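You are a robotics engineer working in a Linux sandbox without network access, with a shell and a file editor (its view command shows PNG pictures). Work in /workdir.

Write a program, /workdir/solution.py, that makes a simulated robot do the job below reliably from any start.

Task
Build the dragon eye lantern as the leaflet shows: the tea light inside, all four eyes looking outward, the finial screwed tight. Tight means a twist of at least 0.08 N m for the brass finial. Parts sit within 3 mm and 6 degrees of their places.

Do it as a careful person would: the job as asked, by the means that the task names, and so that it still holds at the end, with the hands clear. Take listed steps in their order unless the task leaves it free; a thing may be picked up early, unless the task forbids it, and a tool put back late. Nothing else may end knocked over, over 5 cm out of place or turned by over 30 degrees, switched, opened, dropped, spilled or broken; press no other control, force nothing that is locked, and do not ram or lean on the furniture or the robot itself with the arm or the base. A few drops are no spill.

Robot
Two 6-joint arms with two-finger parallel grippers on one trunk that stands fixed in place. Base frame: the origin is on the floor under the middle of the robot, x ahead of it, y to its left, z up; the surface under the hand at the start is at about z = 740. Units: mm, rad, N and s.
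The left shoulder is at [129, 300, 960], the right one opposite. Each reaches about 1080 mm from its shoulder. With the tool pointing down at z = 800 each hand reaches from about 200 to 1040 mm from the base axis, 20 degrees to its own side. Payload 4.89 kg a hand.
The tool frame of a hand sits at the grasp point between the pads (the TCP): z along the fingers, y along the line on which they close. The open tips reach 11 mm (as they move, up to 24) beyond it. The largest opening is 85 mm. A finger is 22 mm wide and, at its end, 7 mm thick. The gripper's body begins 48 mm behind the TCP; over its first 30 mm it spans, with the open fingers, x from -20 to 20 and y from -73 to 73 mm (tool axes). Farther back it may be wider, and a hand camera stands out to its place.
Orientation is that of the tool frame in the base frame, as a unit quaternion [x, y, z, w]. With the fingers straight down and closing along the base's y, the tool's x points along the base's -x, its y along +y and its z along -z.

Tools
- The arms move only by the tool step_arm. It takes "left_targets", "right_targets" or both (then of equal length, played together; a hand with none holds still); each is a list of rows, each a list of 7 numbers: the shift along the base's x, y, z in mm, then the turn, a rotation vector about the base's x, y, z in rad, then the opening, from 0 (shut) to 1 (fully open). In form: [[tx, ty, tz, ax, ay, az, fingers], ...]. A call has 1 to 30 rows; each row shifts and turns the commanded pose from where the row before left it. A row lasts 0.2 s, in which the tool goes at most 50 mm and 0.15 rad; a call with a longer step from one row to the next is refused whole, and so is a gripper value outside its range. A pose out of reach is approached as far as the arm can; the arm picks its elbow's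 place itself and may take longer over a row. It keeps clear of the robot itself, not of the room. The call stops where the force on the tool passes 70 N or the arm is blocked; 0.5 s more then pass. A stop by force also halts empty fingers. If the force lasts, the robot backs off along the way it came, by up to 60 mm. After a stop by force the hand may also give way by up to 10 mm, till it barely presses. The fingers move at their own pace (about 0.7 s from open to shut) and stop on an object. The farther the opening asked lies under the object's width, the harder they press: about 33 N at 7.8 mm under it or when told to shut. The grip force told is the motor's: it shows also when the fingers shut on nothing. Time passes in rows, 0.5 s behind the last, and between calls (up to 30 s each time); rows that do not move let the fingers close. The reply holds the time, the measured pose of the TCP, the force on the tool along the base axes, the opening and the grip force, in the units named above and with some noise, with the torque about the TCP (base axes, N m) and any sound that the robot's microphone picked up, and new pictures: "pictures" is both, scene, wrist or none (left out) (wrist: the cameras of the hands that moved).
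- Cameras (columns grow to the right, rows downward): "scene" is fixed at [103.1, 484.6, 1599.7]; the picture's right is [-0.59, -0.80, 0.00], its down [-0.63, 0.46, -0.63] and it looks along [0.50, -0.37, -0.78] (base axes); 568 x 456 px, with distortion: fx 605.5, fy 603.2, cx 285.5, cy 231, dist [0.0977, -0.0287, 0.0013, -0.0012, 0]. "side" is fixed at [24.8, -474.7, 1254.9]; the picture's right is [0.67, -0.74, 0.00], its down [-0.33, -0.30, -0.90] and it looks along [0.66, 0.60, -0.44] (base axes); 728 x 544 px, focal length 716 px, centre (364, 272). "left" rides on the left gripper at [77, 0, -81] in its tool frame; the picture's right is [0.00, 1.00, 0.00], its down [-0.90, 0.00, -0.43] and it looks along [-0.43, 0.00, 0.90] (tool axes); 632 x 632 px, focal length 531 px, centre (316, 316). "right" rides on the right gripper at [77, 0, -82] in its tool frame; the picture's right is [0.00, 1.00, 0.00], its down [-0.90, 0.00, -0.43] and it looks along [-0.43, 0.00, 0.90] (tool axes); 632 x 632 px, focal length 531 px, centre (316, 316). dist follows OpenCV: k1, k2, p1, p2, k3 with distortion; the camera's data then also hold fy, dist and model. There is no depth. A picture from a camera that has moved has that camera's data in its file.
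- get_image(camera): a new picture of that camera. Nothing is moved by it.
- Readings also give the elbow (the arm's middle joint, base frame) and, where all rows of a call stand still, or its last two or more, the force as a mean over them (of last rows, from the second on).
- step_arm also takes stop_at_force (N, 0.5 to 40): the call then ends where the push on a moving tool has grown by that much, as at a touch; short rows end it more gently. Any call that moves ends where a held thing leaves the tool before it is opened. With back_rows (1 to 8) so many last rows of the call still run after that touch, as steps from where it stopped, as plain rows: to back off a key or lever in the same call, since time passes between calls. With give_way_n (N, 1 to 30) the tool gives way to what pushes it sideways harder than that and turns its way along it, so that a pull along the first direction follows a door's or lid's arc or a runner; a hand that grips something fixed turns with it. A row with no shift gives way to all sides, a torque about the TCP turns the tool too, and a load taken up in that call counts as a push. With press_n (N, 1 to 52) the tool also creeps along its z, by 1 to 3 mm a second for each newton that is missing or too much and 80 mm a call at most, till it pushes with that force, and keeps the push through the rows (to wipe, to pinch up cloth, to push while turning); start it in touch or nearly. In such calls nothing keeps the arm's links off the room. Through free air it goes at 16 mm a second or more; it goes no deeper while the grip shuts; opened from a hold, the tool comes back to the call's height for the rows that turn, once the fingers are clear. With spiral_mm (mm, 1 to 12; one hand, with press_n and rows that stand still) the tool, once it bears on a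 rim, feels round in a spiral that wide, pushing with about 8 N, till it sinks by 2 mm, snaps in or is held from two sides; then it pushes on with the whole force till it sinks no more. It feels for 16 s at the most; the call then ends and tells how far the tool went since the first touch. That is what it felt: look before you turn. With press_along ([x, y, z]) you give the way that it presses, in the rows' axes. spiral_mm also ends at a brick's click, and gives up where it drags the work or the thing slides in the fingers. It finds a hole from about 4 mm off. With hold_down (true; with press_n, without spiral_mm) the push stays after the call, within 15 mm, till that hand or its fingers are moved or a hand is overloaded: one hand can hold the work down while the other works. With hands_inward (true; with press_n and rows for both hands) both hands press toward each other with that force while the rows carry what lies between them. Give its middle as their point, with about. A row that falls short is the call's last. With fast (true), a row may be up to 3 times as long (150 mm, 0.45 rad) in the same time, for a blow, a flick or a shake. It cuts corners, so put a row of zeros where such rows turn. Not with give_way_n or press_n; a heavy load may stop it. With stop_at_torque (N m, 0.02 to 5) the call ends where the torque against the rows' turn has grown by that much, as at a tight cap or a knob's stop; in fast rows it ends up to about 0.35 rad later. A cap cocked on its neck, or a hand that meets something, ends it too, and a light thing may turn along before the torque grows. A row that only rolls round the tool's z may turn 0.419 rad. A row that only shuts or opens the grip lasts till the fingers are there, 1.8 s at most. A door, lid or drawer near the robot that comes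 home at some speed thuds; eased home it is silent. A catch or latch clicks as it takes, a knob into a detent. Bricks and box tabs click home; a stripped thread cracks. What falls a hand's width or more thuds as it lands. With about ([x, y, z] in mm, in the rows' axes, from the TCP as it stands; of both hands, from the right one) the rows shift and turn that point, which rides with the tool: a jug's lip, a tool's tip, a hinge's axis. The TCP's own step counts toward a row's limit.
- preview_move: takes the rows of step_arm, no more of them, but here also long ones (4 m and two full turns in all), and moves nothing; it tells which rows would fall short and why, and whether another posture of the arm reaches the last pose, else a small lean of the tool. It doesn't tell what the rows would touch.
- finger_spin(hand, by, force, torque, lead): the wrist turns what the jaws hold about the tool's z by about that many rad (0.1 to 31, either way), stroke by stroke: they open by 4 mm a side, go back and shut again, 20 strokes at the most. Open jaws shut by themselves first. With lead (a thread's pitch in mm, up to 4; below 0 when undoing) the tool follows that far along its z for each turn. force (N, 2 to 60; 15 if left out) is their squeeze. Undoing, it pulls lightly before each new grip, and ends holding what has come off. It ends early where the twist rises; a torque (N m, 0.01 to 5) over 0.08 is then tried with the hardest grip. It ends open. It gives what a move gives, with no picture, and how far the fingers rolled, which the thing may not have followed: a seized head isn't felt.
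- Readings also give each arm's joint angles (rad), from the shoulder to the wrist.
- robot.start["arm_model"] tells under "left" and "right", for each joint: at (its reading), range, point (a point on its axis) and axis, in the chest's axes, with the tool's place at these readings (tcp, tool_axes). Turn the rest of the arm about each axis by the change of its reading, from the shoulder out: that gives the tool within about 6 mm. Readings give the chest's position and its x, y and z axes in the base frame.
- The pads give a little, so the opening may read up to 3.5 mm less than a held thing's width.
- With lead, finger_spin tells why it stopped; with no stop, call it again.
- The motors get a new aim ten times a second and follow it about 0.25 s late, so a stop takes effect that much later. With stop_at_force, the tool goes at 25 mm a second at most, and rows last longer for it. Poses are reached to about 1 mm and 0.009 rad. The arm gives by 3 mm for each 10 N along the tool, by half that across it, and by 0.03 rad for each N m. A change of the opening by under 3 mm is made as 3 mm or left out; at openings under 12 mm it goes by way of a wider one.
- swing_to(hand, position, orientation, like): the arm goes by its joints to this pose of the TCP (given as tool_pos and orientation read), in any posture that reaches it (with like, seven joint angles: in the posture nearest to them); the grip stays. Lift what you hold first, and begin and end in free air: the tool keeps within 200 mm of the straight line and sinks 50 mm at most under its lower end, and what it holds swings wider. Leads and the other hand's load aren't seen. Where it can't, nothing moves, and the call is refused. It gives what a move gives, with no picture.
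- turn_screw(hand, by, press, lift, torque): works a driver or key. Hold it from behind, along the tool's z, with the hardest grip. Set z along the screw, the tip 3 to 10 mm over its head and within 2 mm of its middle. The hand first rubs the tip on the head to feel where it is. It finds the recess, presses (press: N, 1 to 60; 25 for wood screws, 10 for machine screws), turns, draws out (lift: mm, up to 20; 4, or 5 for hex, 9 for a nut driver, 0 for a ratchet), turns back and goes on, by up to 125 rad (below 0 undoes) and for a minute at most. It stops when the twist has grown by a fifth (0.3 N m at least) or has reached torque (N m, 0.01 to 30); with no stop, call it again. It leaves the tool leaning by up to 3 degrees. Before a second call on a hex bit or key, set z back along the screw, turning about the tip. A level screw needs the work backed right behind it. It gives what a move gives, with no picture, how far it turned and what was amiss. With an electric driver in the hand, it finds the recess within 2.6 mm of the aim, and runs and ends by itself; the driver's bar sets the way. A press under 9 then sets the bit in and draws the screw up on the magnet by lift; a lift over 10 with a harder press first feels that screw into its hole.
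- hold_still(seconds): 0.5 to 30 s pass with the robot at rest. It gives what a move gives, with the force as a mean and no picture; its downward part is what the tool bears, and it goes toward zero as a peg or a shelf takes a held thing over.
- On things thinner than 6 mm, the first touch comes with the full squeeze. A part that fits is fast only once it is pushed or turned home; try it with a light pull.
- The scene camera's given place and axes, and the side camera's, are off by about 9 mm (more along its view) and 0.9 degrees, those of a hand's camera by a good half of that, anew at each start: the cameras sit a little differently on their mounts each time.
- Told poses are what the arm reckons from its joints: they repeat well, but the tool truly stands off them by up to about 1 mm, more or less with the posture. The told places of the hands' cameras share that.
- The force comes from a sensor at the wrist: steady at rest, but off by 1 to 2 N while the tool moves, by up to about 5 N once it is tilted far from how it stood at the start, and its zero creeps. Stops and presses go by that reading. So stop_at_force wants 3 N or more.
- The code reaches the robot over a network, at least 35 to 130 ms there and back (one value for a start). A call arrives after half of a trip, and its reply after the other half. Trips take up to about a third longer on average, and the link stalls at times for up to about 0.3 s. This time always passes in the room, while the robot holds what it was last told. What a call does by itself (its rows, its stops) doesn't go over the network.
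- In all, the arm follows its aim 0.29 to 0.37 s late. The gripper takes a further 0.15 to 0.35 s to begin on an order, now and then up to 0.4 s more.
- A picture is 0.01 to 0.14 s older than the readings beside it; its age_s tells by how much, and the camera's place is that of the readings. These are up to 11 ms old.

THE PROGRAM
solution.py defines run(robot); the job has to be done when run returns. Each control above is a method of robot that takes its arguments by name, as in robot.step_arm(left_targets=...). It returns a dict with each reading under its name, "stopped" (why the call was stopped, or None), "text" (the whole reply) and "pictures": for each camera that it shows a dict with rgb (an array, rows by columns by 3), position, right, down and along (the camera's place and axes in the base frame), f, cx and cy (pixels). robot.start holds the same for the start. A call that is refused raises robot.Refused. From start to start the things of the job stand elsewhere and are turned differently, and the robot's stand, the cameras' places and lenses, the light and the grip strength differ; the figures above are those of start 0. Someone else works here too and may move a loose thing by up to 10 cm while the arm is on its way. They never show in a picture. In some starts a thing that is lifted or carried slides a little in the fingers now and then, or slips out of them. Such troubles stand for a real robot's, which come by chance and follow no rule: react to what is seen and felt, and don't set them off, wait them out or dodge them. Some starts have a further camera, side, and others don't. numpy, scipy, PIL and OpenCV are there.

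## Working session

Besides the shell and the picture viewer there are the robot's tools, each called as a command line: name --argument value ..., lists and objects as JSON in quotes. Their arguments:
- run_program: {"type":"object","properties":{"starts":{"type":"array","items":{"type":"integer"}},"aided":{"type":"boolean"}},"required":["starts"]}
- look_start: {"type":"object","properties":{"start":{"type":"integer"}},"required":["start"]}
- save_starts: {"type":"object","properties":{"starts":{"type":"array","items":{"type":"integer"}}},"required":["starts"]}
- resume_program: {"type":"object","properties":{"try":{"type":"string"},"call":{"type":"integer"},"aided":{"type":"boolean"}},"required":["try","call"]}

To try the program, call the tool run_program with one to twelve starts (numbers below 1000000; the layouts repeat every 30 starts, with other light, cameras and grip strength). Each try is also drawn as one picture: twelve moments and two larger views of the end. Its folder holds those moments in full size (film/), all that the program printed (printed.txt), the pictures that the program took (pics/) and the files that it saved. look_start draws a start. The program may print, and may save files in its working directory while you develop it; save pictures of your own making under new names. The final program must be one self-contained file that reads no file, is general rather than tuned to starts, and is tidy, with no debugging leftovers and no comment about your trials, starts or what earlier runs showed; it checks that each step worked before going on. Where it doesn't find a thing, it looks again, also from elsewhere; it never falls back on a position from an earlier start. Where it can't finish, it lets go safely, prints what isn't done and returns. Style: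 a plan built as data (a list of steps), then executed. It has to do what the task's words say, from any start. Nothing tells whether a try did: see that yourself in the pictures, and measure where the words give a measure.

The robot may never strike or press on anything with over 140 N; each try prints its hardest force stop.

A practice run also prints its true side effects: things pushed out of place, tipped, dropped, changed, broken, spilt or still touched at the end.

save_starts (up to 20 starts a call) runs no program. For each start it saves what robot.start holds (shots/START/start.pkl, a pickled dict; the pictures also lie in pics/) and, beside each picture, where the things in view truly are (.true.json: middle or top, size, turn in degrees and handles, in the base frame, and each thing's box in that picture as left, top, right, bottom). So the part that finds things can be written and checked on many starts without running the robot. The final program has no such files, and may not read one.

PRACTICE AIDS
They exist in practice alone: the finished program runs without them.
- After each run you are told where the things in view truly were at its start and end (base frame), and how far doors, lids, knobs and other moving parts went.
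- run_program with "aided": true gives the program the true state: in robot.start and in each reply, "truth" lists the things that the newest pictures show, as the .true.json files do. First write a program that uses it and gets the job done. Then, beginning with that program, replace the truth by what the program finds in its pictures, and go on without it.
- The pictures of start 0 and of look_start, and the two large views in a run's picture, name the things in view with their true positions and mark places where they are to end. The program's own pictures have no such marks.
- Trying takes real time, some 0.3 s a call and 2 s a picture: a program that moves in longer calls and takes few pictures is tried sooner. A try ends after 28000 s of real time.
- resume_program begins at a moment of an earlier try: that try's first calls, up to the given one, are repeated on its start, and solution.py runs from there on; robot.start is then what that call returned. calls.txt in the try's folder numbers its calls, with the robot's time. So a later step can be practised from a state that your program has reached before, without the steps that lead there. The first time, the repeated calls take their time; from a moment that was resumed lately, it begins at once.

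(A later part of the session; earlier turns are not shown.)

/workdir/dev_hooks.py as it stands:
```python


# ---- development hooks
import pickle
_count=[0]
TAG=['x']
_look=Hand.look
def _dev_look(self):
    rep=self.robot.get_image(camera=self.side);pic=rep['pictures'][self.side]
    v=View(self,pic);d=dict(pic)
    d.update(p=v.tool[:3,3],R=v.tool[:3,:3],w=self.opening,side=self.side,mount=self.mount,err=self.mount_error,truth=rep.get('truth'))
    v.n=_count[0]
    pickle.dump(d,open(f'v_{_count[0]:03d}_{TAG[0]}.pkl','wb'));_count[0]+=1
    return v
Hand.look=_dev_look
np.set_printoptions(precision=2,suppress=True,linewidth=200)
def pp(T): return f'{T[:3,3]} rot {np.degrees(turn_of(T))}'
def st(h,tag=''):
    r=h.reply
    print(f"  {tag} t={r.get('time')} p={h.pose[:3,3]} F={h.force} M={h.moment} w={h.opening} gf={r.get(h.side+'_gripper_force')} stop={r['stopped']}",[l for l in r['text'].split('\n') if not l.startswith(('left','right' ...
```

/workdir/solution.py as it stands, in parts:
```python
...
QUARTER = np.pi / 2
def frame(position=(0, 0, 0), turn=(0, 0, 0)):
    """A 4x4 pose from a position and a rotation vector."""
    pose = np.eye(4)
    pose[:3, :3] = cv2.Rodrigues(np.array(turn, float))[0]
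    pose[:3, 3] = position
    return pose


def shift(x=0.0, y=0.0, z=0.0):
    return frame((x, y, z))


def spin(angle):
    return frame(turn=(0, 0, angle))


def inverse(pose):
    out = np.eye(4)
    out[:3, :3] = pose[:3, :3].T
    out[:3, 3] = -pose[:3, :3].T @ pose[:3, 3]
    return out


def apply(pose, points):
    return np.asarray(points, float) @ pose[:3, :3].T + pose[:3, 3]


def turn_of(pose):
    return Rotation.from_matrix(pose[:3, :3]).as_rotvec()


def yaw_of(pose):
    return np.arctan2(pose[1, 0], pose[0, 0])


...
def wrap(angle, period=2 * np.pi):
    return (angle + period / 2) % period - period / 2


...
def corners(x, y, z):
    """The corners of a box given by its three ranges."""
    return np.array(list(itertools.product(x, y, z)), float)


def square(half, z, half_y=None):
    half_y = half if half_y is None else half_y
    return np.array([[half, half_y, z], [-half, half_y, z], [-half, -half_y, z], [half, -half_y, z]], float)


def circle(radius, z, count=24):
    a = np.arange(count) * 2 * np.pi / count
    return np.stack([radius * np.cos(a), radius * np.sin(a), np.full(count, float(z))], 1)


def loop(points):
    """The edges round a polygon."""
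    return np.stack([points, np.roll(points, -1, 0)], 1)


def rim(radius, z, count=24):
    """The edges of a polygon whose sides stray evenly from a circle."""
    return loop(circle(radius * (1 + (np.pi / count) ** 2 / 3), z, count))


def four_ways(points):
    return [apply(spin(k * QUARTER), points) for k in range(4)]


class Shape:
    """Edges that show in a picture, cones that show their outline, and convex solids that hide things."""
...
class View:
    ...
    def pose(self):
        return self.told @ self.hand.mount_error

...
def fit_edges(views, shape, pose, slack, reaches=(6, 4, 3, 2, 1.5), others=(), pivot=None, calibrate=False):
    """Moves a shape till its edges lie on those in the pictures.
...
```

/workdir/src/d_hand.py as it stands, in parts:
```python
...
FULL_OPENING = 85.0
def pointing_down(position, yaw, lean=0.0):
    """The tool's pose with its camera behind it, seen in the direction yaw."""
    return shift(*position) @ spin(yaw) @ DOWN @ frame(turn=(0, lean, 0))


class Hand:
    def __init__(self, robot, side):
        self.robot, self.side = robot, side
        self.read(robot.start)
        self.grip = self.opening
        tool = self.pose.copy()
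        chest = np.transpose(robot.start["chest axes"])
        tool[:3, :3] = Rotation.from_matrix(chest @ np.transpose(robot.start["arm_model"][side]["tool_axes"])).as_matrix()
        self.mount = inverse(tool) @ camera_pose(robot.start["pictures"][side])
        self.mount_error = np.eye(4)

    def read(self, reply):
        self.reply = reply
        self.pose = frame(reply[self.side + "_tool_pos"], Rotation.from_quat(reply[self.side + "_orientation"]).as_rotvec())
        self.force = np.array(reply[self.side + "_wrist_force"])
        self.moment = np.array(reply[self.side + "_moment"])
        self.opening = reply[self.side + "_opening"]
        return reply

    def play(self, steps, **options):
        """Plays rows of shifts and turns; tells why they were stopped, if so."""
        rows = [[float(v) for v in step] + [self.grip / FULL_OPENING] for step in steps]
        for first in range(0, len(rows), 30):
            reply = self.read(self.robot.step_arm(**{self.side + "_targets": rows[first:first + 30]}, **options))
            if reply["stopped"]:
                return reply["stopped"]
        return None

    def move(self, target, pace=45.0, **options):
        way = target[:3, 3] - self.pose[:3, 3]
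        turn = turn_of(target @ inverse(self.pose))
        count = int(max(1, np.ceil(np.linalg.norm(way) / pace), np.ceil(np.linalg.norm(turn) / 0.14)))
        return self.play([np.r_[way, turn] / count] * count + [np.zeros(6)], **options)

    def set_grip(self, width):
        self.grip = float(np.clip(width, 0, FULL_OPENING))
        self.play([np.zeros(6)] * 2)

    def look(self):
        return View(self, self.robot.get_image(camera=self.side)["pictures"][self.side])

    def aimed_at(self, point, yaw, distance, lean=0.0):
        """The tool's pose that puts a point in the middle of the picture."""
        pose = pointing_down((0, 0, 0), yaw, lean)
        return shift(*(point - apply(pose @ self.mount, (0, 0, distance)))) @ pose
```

View /workdir/v/a.png

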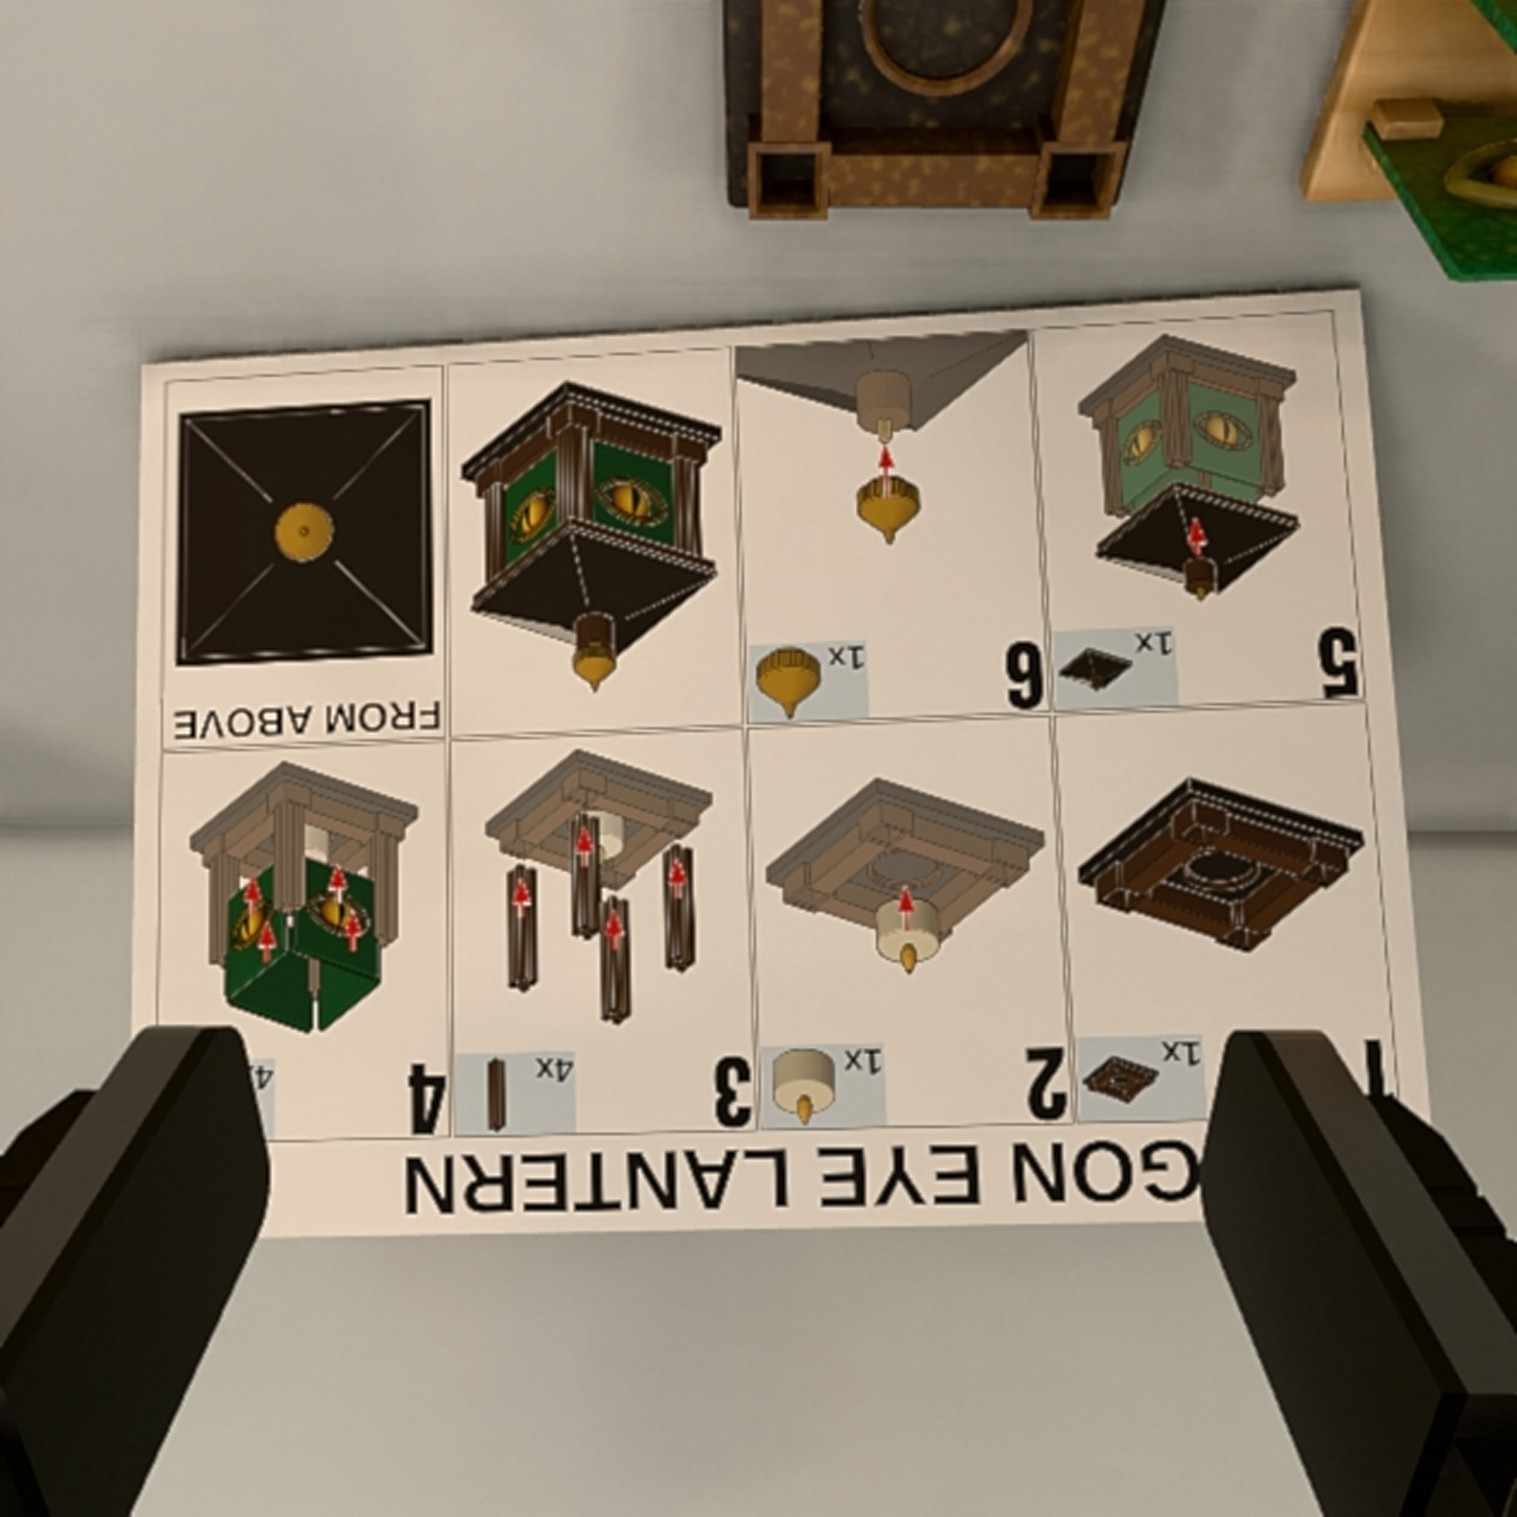

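```bash
cd /workdir && cat > src/b_parts.py <<'E'


# ---------------------------------------------------------------- the kit (mm; z = 0 is a part's foot)

PITCH = 42.0
FLOOR = 12.0
SILL = 28.0
BOARD = 12.0
POST_LENGTH = 100.0
PANE_HEIGHT = 82.8
SKIRT = 8.0
NECK = 53.6
STUD = 65.0


def base_shape():
    corner = np.array([PITCH, PITCH, 0])
    edges = four_ways(loop(square(11.85, SILL) + corner)) + four_ways(loop(square(9.45, SILL) + corner))
    for y in (PITCH - 7.9, PITCH + 7.9):
        edges += four_ways([[-29, y, SILL - 0.3], [29, y, SILL - 0.3]])
    edges += [rim(23.1, 16)] + four_ways([[-58, 60.8, 9], [58, 60.8, 9]])
    solids = [corners((-60.8, 60.8), (-60.8, 60.8), (0, 9))]
    solids += four_ways(corners((-11.85, 11.85), (-11.85, 11.85), (0, SILL)) + corner)
    solids += four_ways(corners((-PITCH, PITCH), (PITCH - 7.9, PITCH + 7.9), (0, SILL - 0.3)))
    return Shape(edges, solids)


def light_shape():
    solids = [np.r_[circle(19, 0), circle(19, 22)], np.r_[circle(3, 22, 8), circle(4.4, 31, 8), [[0, 0, 43]]]]
    return Shape([rim(19, 22), rim(19, 0)], solids, [(19, 0, 19, 22)])


def post_shape():
    edges = [[[x, y, 3], [x, y, 97]] for x, y in ((8, 8), (8, 2.25), (2.25, 8))]
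    for z in (0, POST_LENGTH):
        edges += [[[7.3, 7.3, z], [7.3, 3.2, z]], [[7.3, 7.3, z], [3.2, 7.3, z]]]
    solid = np.r_[square(7.3, 0), square(8, 2), square(8, 98), square(7.3, POST_LENGTH)]
    return Shape(four_ways(edges), [solid])


def pane_shape():
    levels = [square(35.85, 0, 1.0), square(37.3, 3, 1.96), square(37.3, PANE_HEIGHT - 3, 1.96), square(35.85, PANE_HEIGHT, 1.0)]
    edges = [loop(levels[0]), loop(levels[3])] + [np.stack(pair, 1) for pair in zip(levels, levels[1:])]
    oval = circle(1, 0, 16)
    eye = np.concatenate([oval[:, [0, 2, 1]] * [w, 0, h] + [0, y, 41.5] for w, h, y in ((28, 17.5, -2), (26, 15, -6.5))])
    return Shape(edges, [np.concatenate(levels), eye])


def roof_shape():
    eave, crown = square(57.1, 10.8), square(12.3, 35.5)
    solids = [np.r_[square(56, 0), square(57.1, SKIRT), eave, crown], np.r_[circle(11.9, 35), circle(11.9, NECK)],
              np.r_[circle(3, NECK, 8), circle(3, STUD, 8)]]
    return Shape([loop(eave), np.stack([eave, crown], 1), rim(11.9, NECK)], solids, [(11.9, 35.5, 11.9, NECK), (3, 54, 3, 64)])


def finial_shape():
    solids = [np.r_[circle(13.4, 4.8), circle(13.4, 12.5), circle(2.85, 24)], np.r_[circle(8.7, 0), circle(8.7, 4.8)],
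              np.r_[circle(2.85, 24, 8), circle(0.9, 30.8, 8)]]
    cones = [(13.5, 4.8, 13.5, 13), (13.1, 13, 2.85, 24), (2.85, 24, 0.9, 30.8)]
    return Shape([rim(13.5, 4.8), rim(13.4, 13)], solids, cones)


POST_SLOTS = [shift(y=48 * (k - 1.5), z=BOARD) for k in range(4)]
PANE_SLOTS = [shift(y=50 * (k - 1.5), z=BOARD) @ frame(turn=(0.056, 0, 0)) for k in range(4)]


def post_holder_shape():
    edges, solids = [loop(square(23, 10.6, 95))], [corners((-23, 23), (-95, 95), (0, 10.6))]
    for slot in POST_SLOTS:
        edges.append(loop(square(12.05, 26) + slot[:3, 3] * Y))
        solids.append(corners((-12.05, 12.05), (-12.05, 12.05), (0, 26)) + slot[:3, 3] * Y)
    return Shape(edges, solids)


def pane_holder_shape():
    edges, solids = [loop(square(46.1, 10.5, 100))], [corners((-46.1, 46.1), (-100, 100), (0, 10.5))]
    for slot, x, y in itertools.product(PANE_SLOTS, (-28.1, 28.1), (-5.25, 5.25)):
        edges.append(loop(square(7.7, 26, 2.15) + slot[:3, 3] * Y + [x, y, 0]))
        solids.append(corners((-7.7, 7.7), (-2.15, 2.15), (0, 26)) + slot[:3, 3] * Y + [x, y, 0])
    return Shape(edges, solids)


SHAPES = {"base": base_shape(), "light": light_shape(), "post": post_shape(), "pane": pane_shape(),
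          "roof": roof_shape(), "finial": finial_shape(), "post holder": post_holder_shape(), "pane holder": pane_holder_shape()}


def joined(placed):
    """One shape made of several, each with its pose."""
    return Shape([apply(pose, shape.edges) for shape, pose in placed],
                 [apply(pose, solid) for shape, pose in placed for solid in shape.solids],
                 [(r0, z0 + pose[2, 3], r1, z1 + pose[2, 3]) for shape, pose in placed for r0, z0, r1, z1 in shape.cones])


class Thing:
    def __init__(self, kind, pose):
        self.kind, self.shape, self.pose = kind, SHAPES[kind], pose
E
python - <<'E'
s=open('/workdir/src/d_hand.py').read()
a=s.index('    def play(');b=s.index('    def set_grip')
s=s[:a]+'''    def play(self, steps, **options):
        """Plays rows of shifts and turns; tells why they were stopped, if so."""
        rows = [[float(v) for v in step] + [self.grip / FULL_OPENING] for step in steps]
        for first in range(0, len(rows), 30):
            reply = self.read(self.robot.step_arm(**{self.side + "_targets": rows[first:first + 30]}, **options))
            if reply["stopped"] or "press_n" in options:
                self.aim, self.settled = self.pose.copy(), 0
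                return reply["stopped"]
        for step in steps:
            self.aim = nudged(self.aim, step)
        return None

    def rows_to(self, target, pace, start=None):
        way = step_between(self.aim if start is None else start, target)
        count = int(max(1, np.ceil(np.linalg.norm(way[:3]) / pace), np.ceil(np.linalg.norm(way[3:]) / 0.14)))
        return [way / count] * count

    def move(self, *targets, pace=45.0):
        """Moves through free air. The commanded pose is not told, so it is averaged from where the tool settles."""
        rows = [row for start, end in zip((self.aim,) + targets, targets) for row in self.rows_to(end, pace, start)]
        stopped = self.play(rows + [np.zeros(6)])
        if not stopped:
            self.settled += 1
            self.aim = nudged(self.aim, step_between(self.aim, self.pose) / min(self.settled, 5))
        return stopped

    def feel(self, target, pace, force):
        """Moves till the tool meets something."""
        return self.play(self.rows_to(target, pace), stop_at_force=force)

'''+s[b:]
s=s.replace("        self.grip = self.opening\n","        self.grip = self.opening\n        self.aim, self.settled = self.pose.copy(), 1\n")
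s=s.replace('class Hand:','''def step_between(start, end):
    return np.r_[end[:3, 3] - start[:3, 3], turn_of(end @ inverse(start))]


def nudged(pose, step):
    return frame(pose[:3, 3] + step[:3], turn_of(frame(turn=step[3:]) @ pose))


class Hand:''')
open('/workdir/src/d_hand.py','w').write(s)
E
cat > explore5.py <<'E'
def run(robot):
    L=Hand(robot,'left');R=Hand(robot,'right')
    T={}
    for t in robot.start['truth']: T.setdefault(t['name'],[]).append(t)
    def tp(n,i=0):
        t=T[n][i];return frame([*t['centre'][:2],t['foot_top_z'][0]],[0,0,np.radians(t['yaw'])])
    R.move(pointing_down((350,-480,1100),0))
    base=Thing('base',tp('lantern base'))
    c=apply(base.pose,(0,0,25));vs=[];TAG[0]='cal'
    for yaw,d,lean in((0,230,0),(1.2,230,0),(1.2,260,.44),(-1.2,260,.44),(-1.2,230,0),(0,300,-.3)):
        L.move(L.aimed_at(c,yaw,d,lean));vs.append(L.look())
    f=fit_edges(vs,base.shape,base.pose,[2,2,2,0,0,.03],(20,16,12,8,6,4,3,2,1.5,1.5),calibrate=True)
    base.pose=frame(f.pose[:3,3],(0,0,wrap(yaw_of(f.pose),QUARTER)));print(pp(f.pose),f.match,pp(L.mount_error))
    built=[(base.shape,np.eye(4))]
    def at(z,p=None):
        p=(L.aim if p is None else p).copy();p[2,3]=z;return p
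    def pick(th,h,yaw,w,slack,hover=45):
        tg=pointing_down(apply(th.pose,(0,0,h)),yaw);L.grip=w
        L.move(at(max(965,L.aim[2,3])),at(965,tg),shift(z=hover)@tg);TAG[0]=th.kind+'_pre';v=L.look()
        f=fit_edges([v],th.shape,th.pose,slack,(12,8,6,4,3,2,1.5));th.pose=f.pose;print(th.kind,'pre',pp(f.pose),f.match)
        if th.kind in('post','pane','roof'): yaw+=wrap(yaw_of(f.pose)-yaw,QUARTER)
        tg=pointing_down(apply(th.pose,(0,0,h)),yaw)
        L.move(shift(z=hover)@tg);L.feel(tg,5,6);L.move(tg);st(L,'down')
        L.set_grip(0);st(L,'shut');TAG[0]=th.kind+'_shut';v=L.look()
        L.move(shift(z=20)@L.aim,pace=5);st(L,'lift');L.move(at(965));st(L,'up')
        return inverse(pointing_down(apply(th.pose,(0,0,h)),yaw))@frame(apply(th.pose,(0,0,h)),(0,0,yaw if th.kind in('light','finial') else yaw_of(th.pose)))@shift(z=-h)
    def place(th,held,slot,depth,w,fwd=0,force=8,release=True):
        goal=lambda: base.pose@slot@inverse(held)
        L.move(at(965,goal()),shift(z=depth+12)@goal()@shift(x=-fwd));TAG[0]=th.kind+'_hover';v=L.look()
        f=fit_edges([v],th.shape,v.tool@held,[2,.3,2,.004,.03,.004],pivot=v.tool);th.pose=f.pose
        print(th.kind,'held change',pp(inverse(v.tool)@f.pose@inverse(held)),f.match);held=inverse(v.tool)@f.pose
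        f=fit_edges([v],joined(built),base.pose,[1,1,.2,0,0,.01],others=[th]);print('lantern',pp(f.pose),f.match,f.samples);base.pose=f.pose
        L.move(shift(z=depth+4)@goal(),pace=10);st(L,'aligned');print('   off',step_between(goal(),L.pose));L.look()
        for z in np.r_[np.arange(depth,max(depth-13,-3),-2),np.arange(depth-24,0,-12),0,-2,-4]:
            s=L.feel(shift(z=z)@goal(),2,force);L.play([np.zeros(6)]);st(L,f'in{z:.0f} dz={L.pose[2,3]-goal()[2,3]:.1f}')
            if s: break
        TAG[0]=th.kind+'_in';L.look()
        if not release: return
        L.move(goal());L.set_grip(w);st(L,'open');L.move(shift(z=60)@L.aim,pace=15);TAG[0]=th.kind+'_done';v=L.look()
        f=fit_edges([v],th.shape,base.pose@slot,[1,1,1,.02,.02,.02],others=[Thing('base',base.pose)]);print('placed',pp(inverse(base.pose@slot)@f.pose),f.match)
        built.append((th.shape,slot))
    th=Thing('light',tp('electric tea light'));held=pick(th,35,0,56,[2,2,0,0,0,0]);place(th,held,shift(z=FLOOR),SILL-FLOOR,44)
    for k in range(4):
        th=Thing('post',tp('grooved post',k));a=wrap(yaw_of(th.pose),QUARTER);th.pose=frame(th.pose[:3,3],(0,0,a))
        held=pick(th,98,a,35,[2,2,0,0,0,.03]);place(th,held,shift(*[(42,42),(42,-42),(-42,42),(-42,-42)][k],FLOOR),SILL-FLOOR,30)
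    H=tp('pane holder')
    for k in range(4):
        th=Thing('pane',H@PANE_SLOTS[k]);slot=spin(k*QUARTER)@shift(0,-PITCH,SILL)
        rel=0 if abs(wrap(yaw_of(base.pose@slot)))<=abs(wrap(yaw_of(base.pose@slot)+np.pi)) else np.pi
        held=pick(th,88,wrap(yaw_of(H)+rel),25,[2,2,0,.01,0,.03],hover=35);place(th,held,slot,FLOOR+POST_LENGTH-SILL,14)
    th=Thing('roof',tp('lantern roof'));a=wrap(yaw_of(th.pose),QUARTER);th.pose=frame(th.pose[:3,3],(0,0,a))
    held=pick(th,61,a,45,[2,2,0,0,0,.03],hover=80);place(th,held,shift(z=104),SKIRT,45,fwd=32)
    th=Thing('finial',tp('brass finial'));held=pick(th,26,1.2,45,[2,2,0,0,0,0])
    place(th,held,shift(z=104+STUD-2)@spin(-yaw_of(base.pose)+0.3),2,45,force=4,release=False)
    for i in range(5):
        r=L.read(robot.finger_spin(hand='left',by=25,force=15,torque=0.12,lead=1.0));st(L,'spin');print(r.keys());TAG[0]='spin';L.look()
        if 'tight' in r['text'] or 'rose' in r['text'] or r['stopped']: break
    L.aim=L.pose.copy();L.set_grip(50);L.move(shift(z=80)@L.aim);TAG[0]='end';L.look()
    L.move(L.aimed_at(apply(base.pose,(0,0,120)),0,260,-.7));L.look()
E
cat src/[a-d]_*.py dev_hooks.py explore5.py > solution.py && python -c "import solution"
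```

```text
(no output)
```

run_program --starts '[0]' --aided true

```text
start 0: the program ran to its end; ended at 507 s after 440 calls; force stops 1, the hardest at 95 N; side effects: none; picture: runs/007_start0/film.png
truly, at the start (base frame, mm): lantern base middle [653.0, 230.0, 754.0], turned -180.0 degrees; electric tea light middle [467.0, -157.0, 761.0], turned -5.0 degrees; grooved post middle [457.0, 61.0, 802.0], turned -85.0 degrees; eye pane middle [529.0, 386.0, 793.0], turned -87.0 degrees; grooved post middle [505.0, 65.0, 802.0], turned -85.0 degrees; eye pane middle [579.0, 388.0, 793.0], turned -87.0 degrees; grooved post middle [553.0, 70.0, 802.0], turned -85.0 degrees; eye pane middle [629.0, 390.0, 793.0], turned -87.0 degrees; grooved post middle [600.0, 74.0, 802.0], turned -85.0 degrees; eye pane middle [679.0, 393.0, 793.0], turned -87.0 degrees; lantern roof middle [607.0, -147.0, 772.0], turned 51.0 degrees; brass finial middle [511.0, 210.0, 755.0], turned 28.0 degrees; post holder middle [529.0, 67.0, 753.0], turned -85.0 degrees; pane holder middle [610.0, 389.0, 753.0], turned -87.0 degrees; leaflet middle [858.0, 178.0, 873.0], turned -86.0 degrees; spacer pillar middle [580.0, -315.0, 776.0], turned -90.0 degrees
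truly, at the end (base frame, mm): lantern base middle [650.0, 236.0, 754.0], turned 175.0 degrees; electric tea light middle [649.0, 236.0, 773.0], turned -13.0 degrees; grooved post middle [695.0, 274.0, 802.0], turned -95.0 degrees; eye pane middle [646.0, 190.0, 809.0], turned -5.0 degrees; grooved post middle [688.0, 190.0, 802.0], turned -95.0 degrees; eye pane middle [641.0, 307.0, 771.0], turned -19.0 degrees; grooved post middle [612.0, 281.0, 802.0], turned -95.0 degrees; eye pane middle [624.0, 386.0, 793.0], turned -88.0 degrees; grooved post middle [604.0, 198.0, 802.0], turned -95.0 degrees; eye pane middle [460.0, 180.0, 745.0], turned -129.0 degrees; lantern roof middle [657.0, 230.0, 881.0], turned 91.0 degrees; brass finial middle [537.0, 188.0, 755.0], turned 4.0 degrees; post holder middle [529.0, 67.0, 753.0], turned -85.0 degrees; pane holder middle [606.0, 392.0, 753.0], turned -88.0 degrees; leaflet middle [858.0, 178.0, 873.0], turned -86.0 degrees; thick washer middle [528.0, -444.0, 759.0], turned -90.0 degrees
.4] F=[ 1.6  0.1 12.5] M=[ 0.21  0.1  -0.08] w=24.1 gf=32.8 stop=None ['stops so far: 1, the hardest at 95 N']
  in-4 dz=3.8 t=474.0 p=[656.  230.5 909.3] F=[ 1.6  0.2 14.5] M=[ 0.2   0.05 -0.1 ] w=24.1 gf=32.7 stop=None ['stops so far: 1, the hardest at 95 N']
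  open t=477.3 p=[655.3 230.9 909.5] F=[ 0.1 -0.1  0. ] M=[0.03 0.02 0.03] w=44.8 gf=0.0 stop=None ['stops so far: 1, the hardest at 95 N']
placed [ 0.61  0.11 -0.12] rot [0.71 0.28 0.85] 0.423497
finial pre [511.33 210.19 740.  ] rot [ 0.  0. 28.] 0.825
  down t=487.8 p=[512.  210.5 765.7] F=[0.6 0.2 0.4] M=[0.   0.08 0.02] w=44.8 gf=0.0 stop=None ['stops so far: 1, the hardest at 95 N']
  shut t=489.5 p=[512.1 210.5 765.6] F=[ 0.4 -0.2  0.7] M=[0.05 0.06 0.02] w=26.2 gf=32.8 stop=None ['stops so far: 1, the hardest at 95 N']
  lift t=491.3 p=[511.7 210.6 785.8] F=[ 0.7  0.2 -1.1] M=[-0.01  0.12  0.  ] w=26.2 gf=33.0 stop=None ['stops so far: 1, the hardest at 95 N']
  up t=492.7 p=[511.7 211.2 964.6] F=[ 0.2  0.2 -0.6] M=[-0.01  0.01  0.01] w=0.0 gf=25.1 stop=stopped in row 5 (left hand): the held thing left the tool; the commanded pose is now the measured one ['heard: thud', 'stops so far: 1, the hardest at 95 N', 'stopped in row 5 (left hand): the held thing left the tool; the commanded pose is now the measured one']
finial held change [-0.01  0.   -0.  ] rot [-0.   -0.01  0.  ] 0.13866171
lantern [654.53 230.6  739.63] rot [0.   0.   1.01] 0.3241981 663
  aligned t=496.5 p=[654.6 230.6 938.8] F=[0.  0.3 0.4] M=[-0.03  0.    0.02] w=0.0 gf=24.6 stop=None ['stops so far: 1, the hardest at 95 N']
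   off [ 0.09  0.01  6.17  0.   -0.    0.  ]
  in2 dz=4.5 t=499.0 p=[655.3 230.2 937.1] F=[0.  0.  1.1] M=[0.01 0.   0.01] w=0.0 gf=24.9 stop=None ['stops so far: 1, the hardest at 95 N']
  spin t=501.3 p=[655.3 230.2 937.1] F=[ 0.1 -0.2  0.6] M=[0.04 0.   0.01] w=0.0 gf=25.1 stop=the jaws are shut, and hold nothing ['stops so far: 1, the hardest at 95 N', 'fingers rolled: 0.0', 'strokes: 0', 'stopped: the jaws are shut, and hold nothing']
dict_keys(['stopped', 'text', 'time', 'left_tool_pos', 'left_orientation', 'left_wrist_force', 'left_mean force', 'left_moment', 'left_opening', 'left_gripper_force', 'left_joint angles', 'left_elbow', 'right_tool_pos', 'right_orientation', 'right_wrist_force', 'right_mean force', 'right_moment', 'right_opening', 'right_gripper_force', 'right_joint angles', 'right_elbow', 'chest position', 'chest axes', 'stops so far', 'fingers rolled', 'strokes', 'truth', 'pictures'])
```

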